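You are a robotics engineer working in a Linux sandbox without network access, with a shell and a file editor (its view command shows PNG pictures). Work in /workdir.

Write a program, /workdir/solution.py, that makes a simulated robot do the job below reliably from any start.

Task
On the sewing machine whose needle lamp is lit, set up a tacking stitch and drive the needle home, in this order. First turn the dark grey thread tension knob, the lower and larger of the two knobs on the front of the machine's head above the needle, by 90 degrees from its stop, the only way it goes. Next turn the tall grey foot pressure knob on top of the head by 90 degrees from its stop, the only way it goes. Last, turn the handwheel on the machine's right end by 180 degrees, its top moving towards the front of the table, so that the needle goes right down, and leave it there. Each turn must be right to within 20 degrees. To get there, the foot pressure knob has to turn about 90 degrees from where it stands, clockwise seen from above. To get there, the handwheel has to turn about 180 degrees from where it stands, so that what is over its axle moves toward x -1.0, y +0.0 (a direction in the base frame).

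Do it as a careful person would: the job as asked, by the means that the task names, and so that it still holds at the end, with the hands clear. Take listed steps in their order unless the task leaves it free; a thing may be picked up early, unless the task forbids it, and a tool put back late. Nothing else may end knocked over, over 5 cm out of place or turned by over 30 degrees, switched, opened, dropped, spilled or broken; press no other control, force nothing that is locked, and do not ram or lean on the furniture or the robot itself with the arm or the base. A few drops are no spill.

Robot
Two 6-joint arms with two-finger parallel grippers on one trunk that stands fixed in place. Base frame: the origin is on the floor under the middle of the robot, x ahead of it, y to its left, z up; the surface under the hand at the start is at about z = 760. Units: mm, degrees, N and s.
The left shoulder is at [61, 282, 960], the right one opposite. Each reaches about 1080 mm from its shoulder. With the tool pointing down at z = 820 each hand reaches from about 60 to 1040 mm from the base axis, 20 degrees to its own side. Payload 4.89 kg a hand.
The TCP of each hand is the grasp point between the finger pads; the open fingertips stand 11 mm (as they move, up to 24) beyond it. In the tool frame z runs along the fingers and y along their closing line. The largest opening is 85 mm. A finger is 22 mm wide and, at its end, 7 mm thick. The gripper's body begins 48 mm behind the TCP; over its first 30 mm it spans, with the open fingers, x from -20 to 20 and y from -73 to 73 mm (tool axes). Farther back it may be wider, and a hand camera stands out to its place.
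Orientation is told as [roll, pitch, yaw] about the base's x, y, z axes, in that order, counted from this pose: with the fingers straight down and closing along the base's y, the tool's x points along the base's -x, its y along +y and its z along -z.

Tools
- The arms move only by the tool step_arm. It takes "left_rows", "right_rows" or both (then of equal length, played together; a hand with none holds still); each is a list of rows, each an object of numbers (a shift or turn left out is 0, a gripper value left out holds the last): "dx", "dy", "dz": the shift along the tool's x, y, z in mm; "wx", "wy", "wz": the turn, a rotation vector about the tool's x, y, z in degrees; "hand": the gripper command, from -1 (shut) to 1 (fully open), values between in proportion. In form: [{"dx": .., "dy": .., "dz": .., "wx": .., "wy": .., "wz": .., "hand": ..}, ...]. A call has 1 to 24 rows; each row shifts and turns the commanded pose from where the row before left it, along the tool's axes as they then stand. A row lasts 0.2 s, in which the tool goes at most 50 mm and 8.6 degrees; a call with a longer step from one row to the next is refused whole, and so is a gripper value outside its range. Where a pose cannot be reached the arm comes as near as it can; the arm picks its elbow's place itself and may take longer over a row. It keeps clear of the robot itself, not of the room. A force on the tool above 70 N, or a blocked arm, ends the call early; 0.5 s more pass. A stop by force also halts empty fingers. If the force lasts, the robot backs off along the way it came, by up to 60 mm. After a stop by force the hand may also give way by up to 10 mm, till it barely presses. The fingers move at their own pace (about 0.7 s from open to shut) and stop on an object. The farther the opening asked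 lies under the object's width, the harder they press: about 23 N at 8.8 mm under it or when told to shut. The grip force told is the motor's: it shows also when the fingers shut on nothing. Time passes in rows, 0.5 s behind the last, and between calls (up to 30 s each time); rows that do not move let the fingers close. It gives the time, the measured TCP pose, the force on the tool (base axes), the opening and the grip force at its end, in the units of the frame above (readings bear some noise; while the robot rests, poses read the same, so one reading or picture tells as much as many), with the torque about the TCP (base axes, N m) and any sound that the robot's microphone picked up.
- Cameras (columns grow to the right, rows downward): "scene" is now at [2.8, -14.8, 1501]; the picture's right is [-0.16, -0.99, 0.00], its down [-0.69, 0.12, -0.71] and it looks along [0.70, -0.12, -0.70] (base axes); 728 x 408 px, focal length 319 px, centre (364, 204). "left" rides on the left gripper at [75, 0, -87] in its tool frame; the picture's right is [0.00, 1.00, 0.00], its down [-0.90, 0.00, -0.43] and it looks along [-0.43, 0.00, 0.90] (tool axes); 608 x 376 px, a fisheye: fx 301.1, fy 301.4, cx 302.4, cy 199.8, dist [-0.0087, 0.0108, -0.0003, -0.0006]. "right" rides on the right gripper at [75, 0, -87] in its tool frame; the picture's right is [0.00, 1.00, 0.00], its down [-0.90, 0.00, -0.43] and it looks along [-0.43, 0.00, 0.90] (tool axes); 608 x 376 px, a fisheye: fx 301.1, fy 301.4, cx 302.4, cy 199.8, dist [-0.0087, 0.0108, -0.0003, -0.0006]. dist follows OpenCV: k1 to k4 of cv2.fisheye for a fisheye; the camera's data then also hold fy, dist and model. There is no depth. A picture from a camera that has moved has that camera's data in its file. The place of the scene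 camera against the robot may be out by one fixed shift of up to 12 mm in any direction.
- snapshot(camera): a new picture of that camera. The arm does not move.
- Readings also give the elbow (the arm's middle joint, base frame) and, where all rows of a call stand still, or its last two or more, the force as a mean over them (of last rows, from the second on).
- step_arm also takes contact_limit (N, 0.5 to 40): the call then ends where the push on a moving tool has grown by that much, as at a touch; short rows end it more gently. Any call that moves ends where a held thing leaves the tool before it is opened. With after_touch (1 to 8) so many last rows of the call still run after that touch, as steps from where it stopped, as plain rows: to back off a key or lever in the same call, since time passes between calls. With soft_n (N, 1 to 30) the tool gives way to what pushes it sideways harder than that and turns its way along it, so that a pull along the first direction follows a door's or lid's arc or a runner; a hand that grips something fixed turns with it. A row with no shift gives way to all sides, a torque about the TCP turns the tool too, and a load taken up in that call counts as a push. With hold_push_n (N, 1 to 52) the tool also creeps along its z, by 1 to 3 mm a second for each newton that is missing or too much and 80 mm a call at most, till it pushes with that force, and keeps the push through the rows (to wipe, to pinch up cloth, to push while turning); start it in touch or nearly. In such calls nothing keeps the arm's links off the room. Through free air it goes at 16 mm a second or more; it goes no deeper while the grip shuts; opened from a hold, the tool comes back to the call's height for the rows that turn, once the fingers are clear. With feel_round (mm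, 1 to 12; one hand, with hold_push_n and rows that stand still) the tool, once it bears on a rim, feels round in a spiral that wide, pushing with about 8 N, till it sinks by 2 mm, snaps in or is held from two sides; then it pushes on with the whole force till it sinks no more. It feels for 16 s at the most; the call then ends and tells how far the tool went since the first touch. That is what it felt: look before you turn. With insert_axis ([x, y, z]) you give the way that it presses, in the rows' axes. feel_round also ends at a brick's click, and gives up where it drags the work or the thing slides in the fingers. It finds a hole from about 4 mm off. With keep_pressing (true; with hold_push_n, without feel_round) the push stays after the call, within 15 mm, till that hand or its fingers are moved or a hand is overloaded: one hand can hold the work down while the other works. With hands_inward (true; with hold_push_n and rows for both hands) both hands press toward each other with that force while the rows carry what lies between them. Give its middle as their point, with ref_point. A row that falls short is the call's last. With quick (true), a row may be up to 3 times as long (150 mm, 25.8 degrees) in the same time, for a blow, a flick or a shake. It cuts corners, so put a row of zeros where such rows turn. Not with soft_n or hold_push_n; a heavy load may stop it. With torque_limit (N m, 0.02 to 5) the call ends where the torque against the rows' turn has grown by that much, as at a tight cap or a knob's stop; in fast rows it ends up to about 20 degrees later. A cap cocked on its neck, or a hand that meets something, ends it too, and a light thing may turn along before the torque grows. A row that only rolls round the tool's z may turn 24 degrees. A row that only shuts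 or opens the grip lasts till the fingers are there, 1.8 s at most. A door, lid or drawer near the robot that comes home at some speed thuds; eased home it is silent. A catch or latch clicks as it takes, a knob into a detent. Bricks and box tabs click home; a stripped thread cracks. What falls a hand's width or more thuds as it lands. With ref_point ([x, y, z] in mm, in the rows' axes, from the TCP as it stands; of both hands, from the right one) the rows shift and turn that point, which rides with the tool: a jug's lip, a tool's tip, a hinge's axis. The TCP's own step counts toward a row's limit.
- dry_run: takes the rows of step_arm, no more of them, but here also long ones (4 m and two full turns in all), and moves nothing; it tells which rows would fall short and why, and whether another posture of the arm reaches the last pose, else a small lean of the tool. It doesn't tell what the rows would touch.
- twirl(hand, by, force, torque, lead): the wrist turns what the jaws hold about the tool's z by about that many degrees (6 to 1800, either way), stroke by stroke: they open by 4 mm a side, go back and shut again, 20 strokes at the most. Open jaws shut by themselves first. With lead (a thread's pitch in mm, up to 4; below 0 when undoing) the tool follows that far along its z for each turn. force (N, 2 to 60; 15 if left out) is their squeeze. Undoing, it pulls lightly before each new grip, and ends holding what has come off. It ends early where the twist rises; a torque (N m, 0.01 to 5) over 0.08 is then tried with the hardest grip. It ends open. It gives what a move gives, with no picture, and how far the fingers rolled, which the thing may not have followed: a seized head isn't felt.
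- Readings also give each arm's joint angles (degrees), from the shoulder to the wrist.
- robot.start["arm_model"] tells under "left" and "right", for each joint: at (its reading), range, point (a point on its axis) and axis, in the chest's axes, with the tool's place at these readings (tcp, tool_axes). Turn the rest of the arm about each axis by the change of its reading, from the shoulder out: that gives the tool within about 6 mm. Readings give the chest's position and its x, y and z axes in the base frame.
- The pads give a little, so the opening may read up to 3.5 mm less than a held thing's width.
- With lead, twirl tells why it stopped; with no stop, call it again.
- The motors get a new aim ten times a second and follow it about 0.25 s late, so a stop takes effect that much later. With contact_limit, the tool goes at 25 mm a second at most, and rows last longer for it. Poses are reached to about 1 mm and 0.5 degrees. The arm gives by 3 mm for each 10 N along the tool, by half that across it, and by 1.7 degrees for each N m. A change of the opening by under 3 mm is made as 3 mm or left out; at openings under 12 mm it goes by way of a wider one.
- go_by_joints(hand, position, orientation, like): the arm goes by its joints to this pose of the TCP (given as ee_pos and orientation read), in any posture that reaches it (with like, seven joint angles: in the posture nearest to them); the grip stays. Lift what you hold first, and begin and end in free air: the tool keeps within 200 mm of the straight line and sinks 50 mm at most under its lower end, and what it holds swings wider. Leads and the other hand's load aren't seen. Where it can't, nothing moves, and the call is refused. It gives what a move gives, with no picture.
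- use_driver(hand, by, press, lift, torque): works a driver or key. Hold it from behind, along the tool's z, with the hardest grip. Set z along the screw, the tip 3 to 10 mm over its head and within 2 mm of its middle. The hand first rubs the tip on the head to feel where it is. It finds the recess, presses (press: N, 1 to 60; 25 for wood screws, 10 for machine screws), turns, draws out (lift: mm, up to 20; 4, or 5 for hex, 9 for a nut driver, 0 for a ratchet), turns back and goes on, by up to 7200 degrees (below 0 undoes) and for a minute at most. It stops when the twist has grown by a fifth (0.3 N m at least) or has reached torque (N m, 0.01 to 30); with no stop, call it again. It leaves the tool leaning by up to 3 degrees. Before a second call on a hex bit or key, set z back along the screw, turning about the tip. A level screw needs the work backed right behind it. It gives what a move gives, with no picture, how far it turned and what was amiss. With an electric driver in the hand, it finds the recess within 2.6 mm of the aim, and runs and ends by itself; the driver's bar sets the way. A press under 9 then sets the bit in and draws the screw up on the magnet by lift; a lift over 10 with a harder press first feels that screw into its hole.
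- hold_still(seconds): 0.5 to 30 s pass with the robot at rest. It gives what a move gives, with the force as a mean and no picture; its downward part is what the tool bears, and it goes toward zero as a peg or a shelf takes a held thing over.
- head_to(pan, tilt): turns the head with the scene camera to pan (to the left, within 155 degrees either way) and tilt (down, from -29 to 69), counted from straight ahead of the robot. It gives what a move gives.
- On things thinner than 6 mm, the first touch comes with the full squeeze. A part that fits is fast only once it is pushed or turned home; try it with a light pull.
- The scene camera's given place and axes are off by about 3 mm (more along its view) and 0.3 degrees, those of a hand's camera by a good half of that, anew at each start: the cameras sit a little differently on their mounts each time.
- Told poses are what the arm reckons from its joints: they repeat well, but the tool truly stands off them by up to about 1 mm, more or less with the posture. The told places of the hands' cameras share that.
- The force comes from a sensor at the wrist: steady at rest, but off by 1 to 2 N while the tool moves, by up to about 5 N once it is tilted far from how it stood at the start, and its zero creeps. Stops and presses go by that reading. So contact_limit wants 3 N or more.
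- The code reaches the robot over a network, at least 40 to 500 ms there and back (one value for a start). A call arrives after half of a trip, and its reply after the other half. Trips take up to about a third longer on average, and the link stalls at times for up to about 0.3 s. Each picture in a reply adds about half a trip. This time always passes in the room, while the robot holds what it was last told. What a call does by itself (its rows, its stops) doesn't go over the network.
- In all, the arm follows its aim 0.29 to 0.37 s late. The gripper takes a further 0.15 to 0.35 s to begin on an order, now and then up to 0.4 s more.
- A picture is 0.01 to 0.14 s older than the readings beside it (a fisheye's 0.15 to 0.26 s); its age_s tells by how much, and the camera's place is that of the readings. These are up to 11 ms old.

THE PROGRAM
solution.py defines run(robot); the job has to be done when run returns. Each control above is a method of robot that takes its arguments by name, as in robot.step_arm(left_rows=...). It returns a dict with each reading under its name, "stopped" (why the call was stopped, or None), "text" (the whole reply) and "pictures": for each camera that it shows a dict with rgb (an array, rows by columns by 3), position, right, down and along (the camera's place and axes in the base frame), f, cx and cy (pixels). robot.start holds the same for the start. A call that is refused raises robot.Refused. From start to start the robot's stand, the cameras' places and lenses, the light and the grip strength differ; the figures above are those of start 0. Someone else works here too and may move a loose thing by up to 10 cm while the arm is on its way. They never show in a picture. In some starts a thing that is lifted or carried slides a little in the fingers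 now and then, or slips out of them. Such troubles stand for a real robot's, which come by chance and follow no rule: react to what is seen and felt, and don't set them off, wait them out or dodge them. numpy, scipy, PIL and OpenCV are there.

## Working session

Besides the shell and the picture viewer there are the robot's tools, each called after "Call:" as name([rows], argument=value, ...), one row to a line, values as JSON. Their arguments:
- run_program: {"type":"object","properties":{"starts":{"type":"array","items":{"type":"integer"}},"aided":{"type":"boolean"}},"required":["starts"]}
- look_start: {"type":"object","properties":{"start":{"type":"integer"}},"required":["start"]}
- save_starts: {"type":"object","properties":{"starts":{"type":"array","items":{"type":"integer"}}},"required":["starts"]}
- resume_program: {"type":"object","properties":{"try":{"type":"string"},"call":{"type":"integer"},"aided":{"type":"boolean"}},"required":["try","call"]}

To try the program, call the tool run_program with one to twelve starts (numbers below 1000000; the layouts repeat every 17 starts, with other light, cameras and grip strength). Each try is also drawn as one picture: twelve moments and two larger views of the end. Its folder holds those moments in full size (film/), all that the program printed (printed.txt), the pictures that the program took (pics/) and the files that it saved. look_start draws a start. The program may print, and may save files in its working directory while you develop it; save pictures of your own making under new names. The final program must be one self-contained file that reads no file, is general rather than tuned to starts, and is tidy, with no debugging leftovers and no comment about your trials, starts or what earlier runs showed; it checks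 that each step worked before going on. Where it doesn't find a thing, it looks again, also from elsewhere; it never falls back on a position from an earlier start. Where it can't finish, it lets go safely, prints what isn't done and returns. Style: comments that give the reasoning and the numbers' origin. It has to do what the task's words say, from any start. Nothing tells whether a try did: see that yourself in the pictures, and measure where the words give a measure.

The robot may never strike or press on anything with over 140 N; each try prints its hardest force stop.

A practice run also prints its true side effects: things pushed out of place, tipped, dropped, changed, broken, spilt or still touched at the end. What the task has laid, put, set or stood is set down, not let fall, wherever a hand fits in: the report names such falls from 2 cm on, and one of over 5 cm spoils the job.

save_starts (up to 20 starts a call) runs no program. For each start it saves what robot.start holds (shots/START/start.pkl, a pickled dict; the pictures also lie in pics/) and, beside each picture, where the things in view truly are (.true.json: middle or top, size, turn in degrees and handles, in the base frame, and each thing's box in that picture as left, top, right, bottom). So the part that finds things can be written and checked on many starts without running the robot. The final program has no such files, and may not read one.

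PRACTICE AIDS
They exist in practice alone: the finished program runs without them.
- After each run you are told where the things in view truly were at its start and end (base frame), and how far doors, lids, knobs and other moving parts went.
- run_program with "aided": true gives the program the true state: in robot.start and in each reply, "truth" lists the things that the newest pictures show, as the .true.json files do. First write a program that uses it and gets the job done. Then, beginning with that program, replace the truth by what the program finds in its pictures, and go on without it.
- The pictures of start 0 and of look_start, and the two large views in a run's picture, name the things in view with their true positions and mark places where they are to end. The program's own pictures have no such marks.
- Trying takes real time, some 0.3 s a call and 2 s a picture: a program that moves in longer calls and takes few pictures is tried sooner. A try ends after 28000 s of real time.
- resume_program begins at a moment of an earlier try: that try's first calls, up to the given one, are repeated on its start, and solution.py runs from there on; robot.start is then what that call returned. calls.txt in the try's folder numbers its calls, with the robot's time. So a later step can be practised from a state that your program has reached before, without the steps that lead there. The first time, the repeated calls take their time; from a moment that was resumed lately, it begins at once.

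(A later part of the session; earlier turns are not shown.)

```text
truly, at the end (base frame, mm): thread tension knob middle [556.0, 253.0, 845.0], turned to 89.9 degrees (shut 0.0, open 180.0); foot pressure knob middle [636.0, 288.0, 997.0], turned to 90.2 degrees (shut 0.0, open 180.0); handwheel middle [615.0, -142.0, 910.0], turned to 174.9 degrees (shut 0.0, open 360.0); pre-tension knob middle [561.0, 214.0, 948.0], turned to 90.0 degrees (shut 0.0, open 180.0); power switch middle [551.0, -58.0, 936.0], turned to 14.0 degrees (shut -14.0, open 14.0); bobbin winder latch middle [619.0, -30.0, 993.0], turned to 0.0 degrees (shut 0.0, open 26.0); winder spindle middle [615.0, 0.0, 985.0], turned to 0.0 degrees (shut 0.0, open 360.0); sew button middle [551.0, 5.0, 936.0], slid to -0.0 (shut 0.0, open 3.0); feather trim middle [538.0, -320.0, 761.0], its own corners [[520.0, -191.0, 761.0], [520.0, -449.0, 761.0], [550.0, -451.0, 761.0], [550.0, -189.0, 761.0]], 100% lying open; thread cone middle [840.0, -115.0, 1077.0], turned -90.0 degrees; stitch length dial middle [553.0, -30.0, 858.0], turned to 0.0 degrees (shut -90.0, open 90.0); reverse lever middle [531.0, -50.0, 816.0], turned to -0.0 degrees (shut 0.0, open 24.0); empty bobbin middle [694.0, -220.0, 768.0], turned -90.0 degrees; bobbin middle [724.0, -254.0, 768.0], turned -90.0 degrees; bobbin tray middle [710.0, -220.0, 767.0], turned -90.0 degrees; feather trim middle [531.0, 281.0, 762.0], its own corners [[406.0, 266.0, 761.0], [651.0, 270.0, 763.0], [647.0, 298.0, 762.0], [408.0, 296.0, 761.0]], 100% lying open
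truly, parts that move: thread tension knob turns from 0 (shut) to 180 (open) degrees: 0 at the start, 0 to 90 on the way, 89.9 at the end; foot pressure knob turns from 0 (shut) to 180 (open) degrees: 0 at the start, 0 to 90.2 on the way, 90.2 at the end; handwheel turns from 0 (shut) to 360 (open) degrees: 0 at the start, -0.1 to 174.9 on the way, 174.9 at the end; bobbin winder latch turns from 0 (shut) to 26 (open) degrees: 0 at the start, 0 to 0 on the way, 0 at the end; winder spindle turns from 0 (shut) to 360 (open) degrees: 0 at the start, 0 to 0 on the way, 0 at the end; power switch turns from -14 (shut) to 14 (open) degrees: 14 at the start, 14 to 14 on the way, 14 at the end; sew button slides from 0 (shut) to 3 (open) mm: -0 at the start, -0 to -0 on the way, -0 at the end; stitch length dial turns from -90 (shut) to 90 (open) degrees: 0 at the start, 0 to 0 on the way, 0 at the end
The thread tension knob is turned by 89 degrees.
The foot pressure knob is turned by 90 degrees.
The handwheel is turned by 175 degrees.

start 17014: the program ran to its end; ended at 150 s after 73 calls; force stops 0; side effects: none; picture: runs/020_start17014/film.png
truly, at the start (base frame, mm): thread tension knob middle [656.0, 253.0, 845.0], turned to 0.0 degrees (shut 0.0, open 180.0); foot pressure knob middle [736.0, 288.0, 997.0], turned to 0.0 degrees (shut 0.0, open 180.0); handwheel middle [715.0, -142.0, 910.0], turned to 0.0 degrees (shut 0.0, open 360.0); power switch middle [651.0, -58.0, 936.0], turned to 14.0 degrees (shut -14.0, open 14.0); sew button middle [651.0, 5.0, 936.0], slid to -0.0 (shut 0.0, open 3.0); bobbin winder latch middle [719.0, -31.0, 993.0], turned to 0.0 degrees (shut 0.0, open 26.0); winder spindle middle [715.0, 0.0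, 985.0], turned to 0.0 degrees (shut 0.0, open 360.0); pre-tension knob middle [661.0, 214.0, 948.0], turned to 90.0 degrees (shut 0.0, open 180.0)
truly, at the end (base frame, mm): thread tension knob middle [656.0, 253.0, 845.0], turned to 89.8 degrees (shut 0.0, open 180.0); foot pressure knob middle [736.0, 288.0, 997.0], turned to 90.3 degrees (shut 0.0, open 180.0); handwheel middle [715.0, -142.0, 910.0], turned to 178.8 degrees (shut 0.0, open 360.0); pre-tension knob middle [661.0, 214.0, 948.0], turned to 90.0 degrees (shut 0.0, open 180.0); power switch middle [651.0, -58.0, 936.0], turned to 14.0 degrees (shut -14.0, open 14.0); bobbin winder latch middle [719.0, -31.0, 993.0], turned to 0.0 degrees (shut 0.0, open 26.0); winder spindle middle [715.0, 0.0, 985.0], turned to 0.0 degrees (shut 0.0, open 360.0); sew button middle [651.0, 5.0, 936.0], slid to -0.0 (shut 0.0, open 3.0); feather trim middle [638.0, -320.0, 761.0], its own corners [[620.0, -191.0, 761.0], [620.0, -449.0, 761.0], [650.0, -451.0, 761.0], [650.0, -189.0, 761.0]], 100% lying open; thread cone middle [940.0, -115.0, 1077.0], turned -90.0 degrees; stitch length dial middle [653.0, -30.0, 858.0], turned to 0.0 degrees (shut -90.0, open 90.0); reverse lever middle [631.0, -50.0, 816.0], turned to -0.0 degrees (shut 0.0, open 24.0); bobbin middle [824.0, -254.0, 768.0], turned -90.0 degrees; bobbin tray middle [810.0, -220.0, 767.0], turned -90.0 degrees; feather trim middle [631.0, 281.0, 762.0], its own corners [[506.0, 266.0, 761.0], [751.0, 269.0, 763.0], [747.0, 298.0, 762.0], [508.0, 296.0, 761.0]], 100% lying open; lint brush middle [830.0, -393.0, 765.0], turned -82.0 degrees
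truly, parts that move: thread tension knob turns from 0 (shut) to 180 (open) degrees: 0 at the start, 0 to 89.8 on the way, 89.8 at the end; foot pressure knob turns from 0 (shut) to 180 (open) degrees: 0 at the start, 0 to 90.3 on the way, 90.3 at the end; handwheel turns from 0 (shut) to 360 (open) degrees: 0 at the start, -0.1 to 178.8 on the way, 178.8 at the end; power switch turns from -14 (shut) to 14 (open) degrees: 14 at the start, 14 to 14 on the way, 14 at the end; sew button slides from 0 (shut) to 3 (open) mm: -0 at the start, -0 to -0 on the way, -0 at the end; bobbin winder latch turns from 0 (shut) to 26 (open) degrees: 0 at the start, 0 to 0 on the way, 0 at the end; winder spindle turns from 0 (shut) to 360 (open) degrees: 0 at the start, 0 to 0 on the way, 0 at the end; pre-tension knob turns from 0 (shut) to 180 (open) degrees: 90 at the start, 90 to 90 on the way, 90 at the end
The thread tension knob is turned by 91 degrees.
The foot pressure knob is turned by 90 degrees.
The handwheel is turned by 179 degrees.
```

Call:
run_program(starts=[510015,510016,510017,510018,510019])

```text
start 510015: the program ran to its end; ended at 199 s after 85 calls; force stops 0; side effects: none; picture: runs/021_start510015/film.png
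truly, at the start (base frame, mm): thread tension knob middle [656.0, 253.0, 845.0], turned to 0.0 degrees (shut 0.0, open 180.0); foot pressure knob middle [736.0, 288.0, 997.0], turned to 0.0 degrees (shut 0.0, open 180.0); handwheel middle [715.0, -142.0, 910.0], turned to 0.0 degrees (shut 0.0, open 360.0); power switch middle [651.0, -58.0, 936.0], turned to 14.0 degrees (shut -14.0, open 14.0); pre-tension knob middle [661.0, 214.0, 948.0], turned to 90.0 degrees (shut 0.0, open 180.0); sew button middle [651.0, 5.0, 936.0], slid to -0.0 (shut 0.0, open 3.0); bobbin winder latch middle [719.0, -31.0, 993.0], turned to 0.0 degrees (shut 0.0, open 26.0); winder spindle middle [715.0, 0.0, 985.0], turned to 0.0 degrees (shut 0.0, open 360.0)
truly, at the end (base frame, mm): thread tension knob middle [656.0, 253.0, 845.0], turned to 89.7 degrees (shut 0.0, open 180.0); foot pressure knob middle [736.0, 288.0, 997.0], turned to 90.0 degrees (shut 0.0, open 180.0); handwheel middle [715.0, -142.0, 910.0], turned to 177.7 degrees (shut 0.0, open 360.0); pre-tension knob middle [661.0, 214.0, 948.0], turned to 90.0 degrees (shut 0.0, open 180.0); power switch middle [651.0, -58.0, 936.0], turned to 14.0 degrees (shut -14.0, open 14.0); bobbin winder latch middle [719.0, -31.0, 993.0], turned to 0.0 degrees (shut 0.0, open 26.0); winder spindle middle [715.0, 0.0, 985.0], turned to 0.0 degrees (shut 0.0, open 360.0); sew button middle [651.0, 5.0, 936.0], slid to -0.0 (shut 0.0, open 3.0); feather trim middle [638.0, -320.0, 761.0], its own corners [[620.0, -191.0, 761.0], [620.0, -449.0, 761.0], [650.0, -451.0, 761.0], [650.0, -189.0, 761.0]], 100% lying open; thread cone middle [940.0, -115.0, 1077.0], turned -90.0 degrees; stitch length dial middle [653.0, -30.0,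 858.0], turned to 0.0 degrees (shut -90.0, open 90.0); reverse lever middle [631.0, -50.0, 816.0], turned to -0.0 degrees (shut 0.0, open 24.0); bobbin middle [824.0, -254.0, 768.0], turned -90.0 degrees; bobbin tray middle [810.0, -220.0, 767.0], turned -90.0 degrees; feather trim middle [631.0, 281.0, 762.0], its own corners [[506.0, 266.0, 761.0], [751.0, 269.0, 763.0], [747.0, 298.0, 762.0], [508.0, 296.0, 761.0]], 100% lying open; lint brush middle [830.0, -393.0, 765.0], turned -82.0 degrees
truly, parts that move: thread tension knob turns from 0 (shut) to 180 (open) degrees: 0 at the start, 0 to 89.7 on the way, 89.7 at the end; foot pressure knob turns from 0 (shut) to 180 (open) degrees: 0 at the start, 0 to 90 on the way, 90 at the end; handwheel turns from 0 (shut) to 360 (open) degrees: 0 at the start, 0 to 177.7 on the way, 177.7 at the end; power switch turns from -14 (shut) to 14 (open) degrees: 14 at the start, 14 to 14 on the way, 14 at the end; pre-tension knob turns from 0 (shut) to 180 (open) degrees: 90 at the start, 90 to 90 on the way, 90 at the end; sew button slides from 0 (shut) to 3 (open) mm: -0 at the start, -0 to -0 on the way, -0 at the end; bobbin winder latch turns from 0 (shut) to 26 (open) degrees: 0 at the start, 0 to 0 on the way, 0 at the end; winder spindle turns from 0 (shut) to 360 (open) degrees: 0 at the start, 0 to 0 on the way, 0 at the end
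The thread tension knob is turned by 89 degrees.
The foot pressure knob is turned by 89 degrees.
The handwheel is turned by 177 degrees.

start 510016: the program ran to its end; ended at 153 s after 73 calls; force stops 0; side effects: none; picture: runs/021_start510016/film.png
truly, at the start (base frame, mm): thread tension knob middle [656.0, 253.0, 845.0], turned to 0.0 degrees (shut 0.0, open 180.0); foot pressure knob middle [736.0, 288.0, 997.0], turned to 0.0 degrees (shut 0.0, open 180.0); handwheel middle [715.0, -142.0, 910.0], turned to 0.0 degrees (shut 0.0, open 360.0); power switch middle [651.0, -58.0, 936.0], turned to 14.0 degrees (shut -14.0, open 14.0); sew button middle [651.0, 5.0, 936.0], slid to -0.0 (shut 0.0, open 3.0); bobbin winder latch middle [719.0, -31.0, 993.0], turned to 0.0 degrees (shut 0.0, open 26.0)
truly, at the end (base frame, mm): thread tension knob middle [656.0, 253.0, 845.0], turned to 89.9 degrees (shut 0.0, open 180.0); foot pressure knob middle [736.0, 288.0, 997.0], turned to 89.9 degrees (shut 0.0, open 180.0); handwheel middle [715.0, -142.0, 910.0], turned to 177.9 degrees (shut 0.0, open 360.0); pre-tension knob middle [661.0, 214.0, 948.0], turned to 90.0 degrees (shut 0.0, open 180.0); power switch middle [651.0, -58.0, 936.0], turned to 14.0 degrees (shut -14.0, open 14.0); bobbin winder latch middle [719.0, -31.0, 993.0], turned to 0.0 degrees (shut 0.0, open 26.0); winder spindle middle [715.0, 0.0, 985.0], turned to 0.0 degrees (shut 0.0, open 360.0); sew button middle [651.0, 5.0, 936.0], slid to -0.0 (shut 0.0, open 3.0); feather trim middle [638.0, -320.0, 761.0], its own corners [[620.0, -191.0, 761.0], [620.0, -449.0, 761.0], [650.0, -451.0, 761.0], [650.0, -189.0, 761.0]], 100% lying open; thread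 cone middle [940.0, -115.0, 1077.0], turned -90.0 degrees; stitch length dial middle [653.0, -30.0, 858.0], turned to 0.0 degrees (shut -90.0, open 90.0); reverse lever middle [631.0, -50.0, 816.0], turned to -0.0 degrees (shut 0.0, open 24.0); bobbin middle [824.0, -254.0, 768.0], turned -90.0 degrees; bobbin tray middle [810.0, -220.0, 767.0], turned -90.0 degrees; feather trim middle [631.0, 281.0, 762.0], its own corners [[506.0, 266.0, 761.0], [751.0, 269.0, 763.0], [747.0, 298.0, 762.0], [508.0, 296.0, 761.0]], 100% lying open; lint brush middle [830.0, -393.0, 765.0], turned -82.0 degrees
truly, parts that move: thread tension knob turns from 0 (shut) to 180 (open) degrees: 0 at the start, 0 to 89.9 on the way, 89.9 at the end; foot pressure knob turns from 0 (shut) to 180 (open) degrees: 0 at the start, 0 to 89.9 on the way, 89.9 at the end; handwheel turns from 0 (shut) to 360 (open) degrees: 0 at the start, -0.1 to 177.9 on the way, 177.9 at the end; power switch turns from -14 (shut) to 14 (open) degrees: 14 at the start, 14 to 14 on the way, 14 at the end; sew button slides from 0 (shut) to 3 (open) mm: -0 at the start, -0 to -0 on the way, -0 at the end; bobbin winder latch turns from 0 (shut) to 26 (open) degrees: 0 at the start, 0 to 0 on the way, 0 at the end; winder spindle turns from 0 (shut) to 360 (open) degrees: 0 at the start, 0 to 0 on the way, 0 at the end; stitch length dial turns from -90 (shut) to 90 (open) degrees: 0 at the start, 0 to 0 on the way, 0 at the end
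The thread tension knob is turned by 89 degrees.
The foot pressure knob is turned by 90 degrees.
The handwheel is turned by 178 degrees.

start 510017: the program ran to its end; ended at 143 s after 73 calls; force stops 0; side effects: none; picture: runs/021_start510017/film.png
truly, at the start (base frame, mm): thread tension knob middle [656.0, 253.0, 845.0], turned to 0.0 degrees (shut 0.0, open 180.0); foot pressure knob middle [736.0, 288.0, 997.0], turned to 0.0 degrees (shut 0.0, open 180.0); handwheel middle [715.0, -142.0, 910.0], turned to 0.0 degrees (shut 0.0, open 360.0); power switch middle [651.0, -58.0, 936.0], turned to 14.0 degrees (shut -14.0, open 14.0); bobbin winder latch middle [719.0, -31.0, 993.0], turned to 0.0 degrees (shut 0.0, open 26.0); winder spindle middle [715.0, 0.0, 985.0], turned to 0.0 degrees (shut 0.0, open 360.0); sew button middle [651.0, 5.0, 936.0], slid to -0.0 (shut 0.0, open 3.0)
truly, at the end (base frame, mm): thread tension knob middle [656.0, 253.0, 845.0], turned to 90.0 degrees (shut 0.0, open 180.0); foot pressure knob middle [736.0, 288.0, 997.0], turned to 90.0 degrees (shut 0.0, open 180.0); handwheel middle [715.0, -142.0, 910.0], turned to 177.2 degrees (shut 0.0, open 360.0); pre-tension knob middle [661.0, 214.0, 948.0], turned to 90.0 degrees (shut 0.0, open 180.0); power switch middle [651.0, -58.0, 936.0], turned to 14.0 degrees (shut -14.0, open 14.0); bobbin winder latch middle [719.0, -31.0, 993.0], turned to 0.0 degrees (shut 0.0, open 26.0); winder spindle middle [715.0, 0.0, 985.0], turned to 0.0 degrees (shut 0.0, open 360.0); sew button middle [651.0, 5.0, 936.0], slid to -0.0 (shut 0.0, open 3.0); feather trim middle [638.0, -320.0, 761.0], its own corners [[620.0, -191.0, 761.0], [620.0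, -449.0, 761.0], [650.0, -451.0, 761.0], [650.0, -189.0, 761.0]], 100% lying open; thread cone middle [940.0, -115.0, 1077.0], turned -90.0 degrees; stitch length dial middle [653.0, -30.0, 858.0], turned to 0.0 degrees (shut -90.0, open 90.0); reverse lever middle [631.0, -50.0, 816.0], turned to -0.0 degrees (shut 0.0, open 24.0); empty bobbin middle [794.0, -220.0, 768.0], turned -90.0 degrees; empty bobbin middle [794.0, -186.0, 768.0], turned -90.0 degrees; bobbin tray middle [810.0, -220.0, 767.0], turned -90.0 degrees; feather trim middle [631.0, 281.0, 762.0], its own corners [[506.0, 266.0, 761.0], [751.0, 269.0, 763.0], [747.0, 298.0, 762.0], [508.0, 296.0, 761.0]], 100% lying open
truly, parts that move: thread tension knob turns from 0 (shut) to 180 (open) degrees: 0 at the start, 0 to 90 on the way, 90 at the end; foot pressure knob turns from 0 (shut) to 180 (open) degrees: 0 at the start, 0 to 90 on the way, 90 at the end; handwheel turns from 0 (shut) to 360 (open) degrees: 0 at the start, -0.2 to 177.2 on the way, 177.2 at the end; power switch turns from -14 (shut) to 14 (open) degrees: 14 at the start, 14 to 14 on the way, 14 at the end; bobbin winder latch turns from 0 (shut) to 26 (open) degrees: 0 at the start, 0 to 0 on the way, 0 at the end; winder spindle turns from 0 (shut) to 360 (open) degrees: 0 at the start, 0 to 0 on the way, 0 at the end; sew button slides from 0 (shut) to 3 (open) mm: -0 at the start, -0 to -0 on the way, -0 at the end; stitch length dial turns from -90 (shut) to 90 (open) degrees: 0 at the start, 0 to 0 on the way, 0 at the end
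The thread tension knob is turned by 91 degrees.
The foot pressure knob is turned by 90 degrees.
The handwheel is turned by 177 degrees.

start 510018: the program ran to its end; ended at 150 s after 73 calls; force stops 0; side effects: none; picture: runs/021_start510018/film.png
truly, at the start (base frame, mm): thread tension knob middle [556.0, 253.0, 845.0], turned to 0.0 degrees (shut 0.0, open 180.0); foot pressure knob middle [636.0, 288.0, 997.0], turned to 0.0 degrees (shut 0.0, open 180.0); handwheel middle [615.0, -142.0, 910.0], turned to 0.0 degrees (shut 0.0, open 360.0); bobbin winder latch middle [619.0, -30.0, 993.0], turned to 0.0 degrees (shut 0.0, open 26.0); power switch middle [551.0, -58.0, 936.0], turned to 14.0 degrees (shut -14.0, open 14.0); winder spindle middle [615.0, 0.0, 985.0], turned to 0.0 degrees (shut 0.0, open 360.0); sew button middle [551.0, 5.0, 936.0], slid to -0.0 (shut 0.0, open 3.0); stitch length dial middle [553.0, -30.0, 858.0], turned to 0.0 degrees (shut -90.0, open 90.0)
truly, at the end (base frame, mm): thread tension knob middle [556.0, 253.0, 845.0], turned to 89.8 degrees (shut 0.0, open 180.0); foot pressure knob middle [636.0, 288.0, 997.0], turned to 90.4 degrees (shut 0.0, open 180.0); handwheel middle [615.0, -142.0, 910.0], turned to 178.6 degrees (shut 0.0, open 360.0); pre-tension knob middle [561.0, 214.0, 948.0], turned to 90.0 degrees (shut 0.0, open 180.0); power switch middle [551.0, -58.0, 936.0], turned to 14.0 degrees (shut -14.0, open 14.0); bobbin winder latch middle [619.0, -30.0, 993.0], turned to 0.0 degrees (shut 0.0, open 26.0); winder spindle middle [615.0, 0.0, 985.0], turned to 0.0 degrees (shut 0.0, open 360.0); sew button middle [551.0, 5.0, 936.0], slid to -0.0 (shut 0.0, open 3.0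); feather trim middle [538.0, -320.0, 761.0], its own corners [[520.0, -191.0, 761.0], [520.0, -449.0, 761.0], [550.0, -451.0, 761.0], [550.0, -189.0, 761.0]], 100% lying open; thread cone middle [840.0, -115.0, 1077.0], turned -90.0 degrees; stitch length dial middle [553.0, -30.0, 858.0], turned to 0.0 degrees (shut -90.0, open 90.0); reverse lever middle [531.0, -50.0, 816.0], turned to -0.0 degrees (shut 0.0, open 24.0); bobbin middle [724.0, -254.0, 768.0], turned -90.0 degrees; bobbin tray middle [710.0, -220.0, 767.0], turned -90.0 degrees; feather trim middle [531.0, 281.0, 762.0], its own corners [[406.0, 266.0, 761.0], [651.0, 270.0, 763.0], [647.0, 298.0, 762.0], [408.0, 296.0, 761.0]], 100% lying open; lint brush middle [730.0, -393.0, 765.0], turned -82.0 degrees
truly, parts that move: thread tension knob turns from 0 (shut) to 180 (open) degrees: 0 at the start, 0 to 89.8 on the way, 89.8 at the end; foot pressure knob turns from 0 (shut) to 180 (open) degrees: 0 at the start, 0 to 90.4 on the way, 90.4 at the end; handwheel turns from 0 (shut) to 360 (open) degrees: 0 at the start, -0.1 to 178.6 on the way, 178.6 at the end; bobbin winder latch turns from 0 (shut) to 26 (open) degrees: 0 at the start, 0 to 0 on the way, 0 at the end; power switch turns from -14 (shut) to 14 (open) degrees: 14 at the start, 14 to 14 on the way, 14 at the end; winder spindle turns from 0 (shut) to 360 (open) degrees: 0 at the start, 0 to 0 on the way, 0 at the end; sew button slides from 0 (shut) to 3 (open) mm: -0 at the start, -0 to -0 on the way, -0 at the end; stitch length dial turns from -90 (shut) to 90 (open) degrees: 0 at the start, 0 to 0 on the way, 0 at the end
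The thread tension knob is turned by 88 degrees.
The foot pressure knob is turned by 90 degrees.
The handwheel is turned by 179 degrees.

start 510019: the program ran to its end; ended at 148 s after 73 calls; force stops 0; side effects: none; picture: runs/021_start510019/film.png
truly, at the start (base frame, mm): thread tension knob middle [656.0, 253.0, 845.0], turned to 0.0 degrees (shut 0.0, open 180.0); foot pressure knob middle [736.0, 288.0, 997.0], turned to 0.0 degrees (shut 0.0, open 180.0); handwheel middle [715.0, -142.0, 910.0], turned to 0.0 degrees (shut 0.0, open 360.0)
truly, at the end (base frame, mm): thread tension knob middle [656.0, 253.0, 845.0], turned to 90.0 degrees (shut 0.0, open 180.0); foot pressure knob middle [736.0, 288.0, 997.0], turned to 90.0 degrees (shut 0.0, open 180.0); handwheel middle [715.0, -142.0, 910.0], turned to 179.8 degrees (shut 0.0, open 360.0); pre-tension knob middle [661.0, 214.0, 948.0], turned to 90.0 degrees (shut 0.0, open 180.0); power switch middle [651.0, -58.0, 936.0], turned to 14.0 degrees (shut -14.0, open 14.0); bobbin winder latch middle [719.0, -31.0, 993.0], turned to 0.0 degrees (shut 0.0, open 26.0); winder spindle middle [715.0, 0.0, 985.0], turned to 0.0 degrees (shut 0.0, open 360.0); sew button middle [651.0, 5.0, 936.0], slid to -0.0 (shut 0.0, open 3.0); feather trim middle [638.0, -320.0, 761.0], its own corners [[620.0, -191.0, 761.0], [620.0, -449.0, 761.0], [650.0, -451.0, 761.0], [650.0, -189.0, 761.0]], 100% lying open; thread cone middle [940.0, -115.0, 1077.0], turned -90.0 degrees; stitch length dial middle [653.0, -30.0, 858.0], turned to 0.0 degrees (shut -90.0, open 90.0); reverse lever middle [631.0, -50.0, 816.0], turned to -0.0 degrees (shut 0.0, open 24.0); empty bobbin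 middle [794.0, -220.0, 768.0], turned -90.0 degrees; empty bobbin middle [794.0, -186.0, 768.0], turned -90.0 degrees; bobbin middle [824.0, -254.0, 768.0], turned -90.0 degrees; bobbin tray middle [810.0, -220.0, 767.0], turned -90.0 degrees
truly, parts that move: thread tension knob turns from 0 (shut) to 180 (open) degrees: 0 at the start, 0 to 90 on the way, 90 at the end; foot pressure knob turns from 0 (shut) to 180 (open) degrees: 0 at the start, 0 to 90 on the way, 90 at the end; handwheel turns from 0 (shut) to 360 (open) degrees: 0 at the start, -0.1 to 179.8 on the way, 179.8 at the end; power switch turns from -14 (shut) to 14 (open) degrees: 14 at the start, 14 to 14 on the way, 14 at the end; bobbin winder latch turns from 0 (shut) to 26 (open) degrees: 0 at the start, 0 to 0 on the way, 0 at the end; winder spindle turns from 0 (shut) to 360 (open) degrees: 0 at the start, 0 to 0 on the way, 0 at the end; sew button slides from 0 (shut) to 3 (open) mm: -0 at the start, -0 to -0 on the way, -0 at the end; stitch length dial turns from -90 (shut) to 90 (open) degrees: 0 at the start, 0 to 0 on the way, 0 at the end
The thread tension knob is turned by 89 degrees.
The foot pressure knob is turned by 90 degrees.
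The handwheel is turned by 180 degrees.
```

View /workdir/runs/020_start17013/film.png

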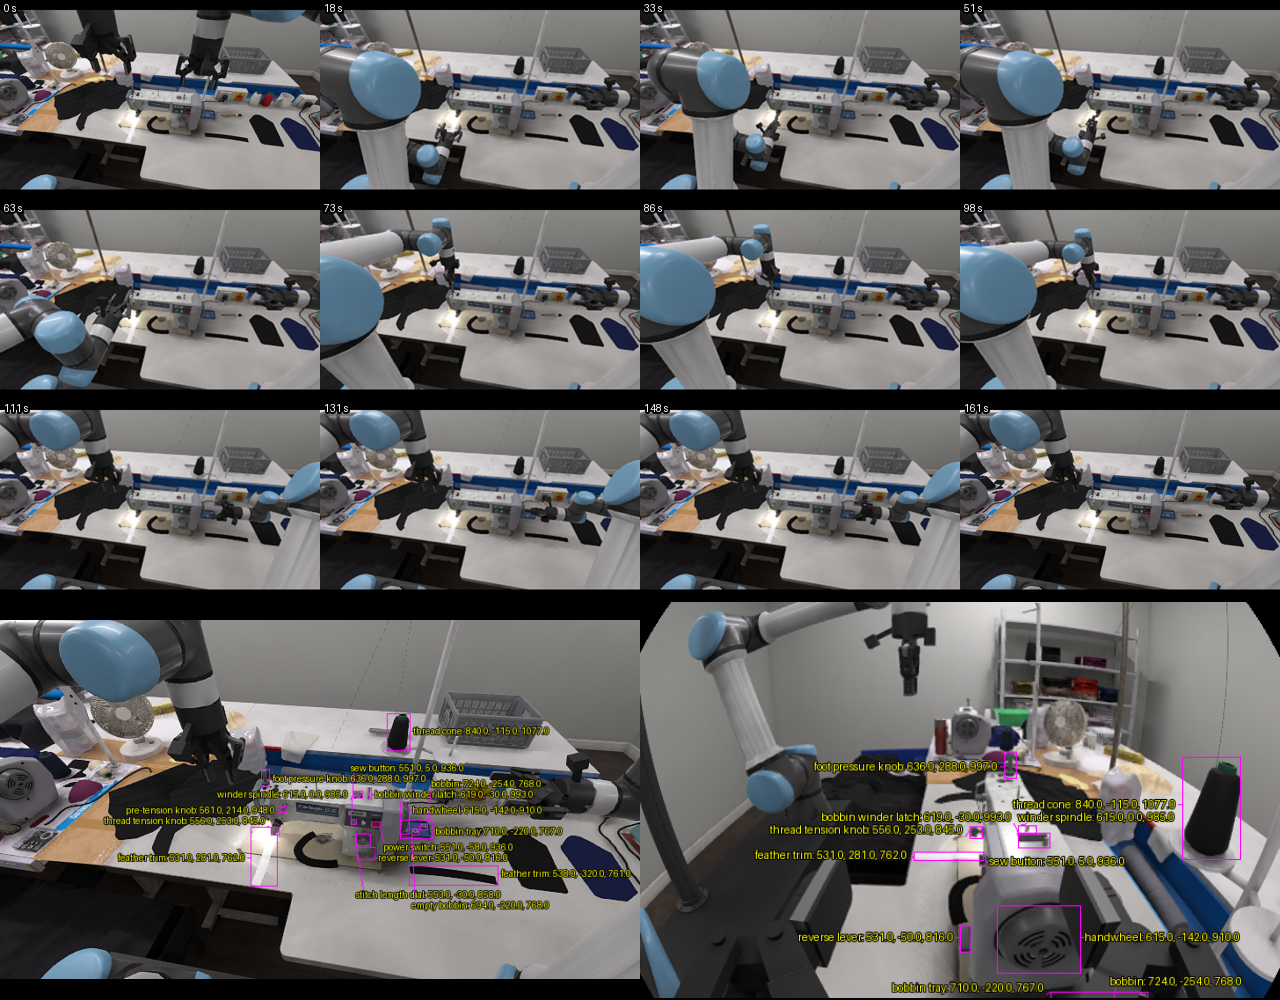

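```bash
cd /workdir && python t7.py runs/021_start510015; md5sum solution.py runs/021_start510015/solution.py
```

```text
runs/021_start510015 survey 0.83 [-4.8 -0.7  6. ] -0.5 | t0.75/0.70[ 0.7 -0.5 -1.8] t0.75/0.72[ 2.4 -0.8 -1.5] t0.69/0.68[ 0.1 -0.4 -1.2] f0.85/0.90[-0.2  0.9 -4.8] f0.86/0.90[-0.3  0.5 -7.1] h0.62/0.61[-0.6 -0.4  0.2] h0.60/0.60[-0.6 -0.6  0. ]...... h0.60/0.61[-0.6 -0.   0. ]
2ee52e026f01167fadc421abb4cea357  solution.py
2ee52e026f01167fadc421abb4cea357  runs/021_start510015/solution.py
```

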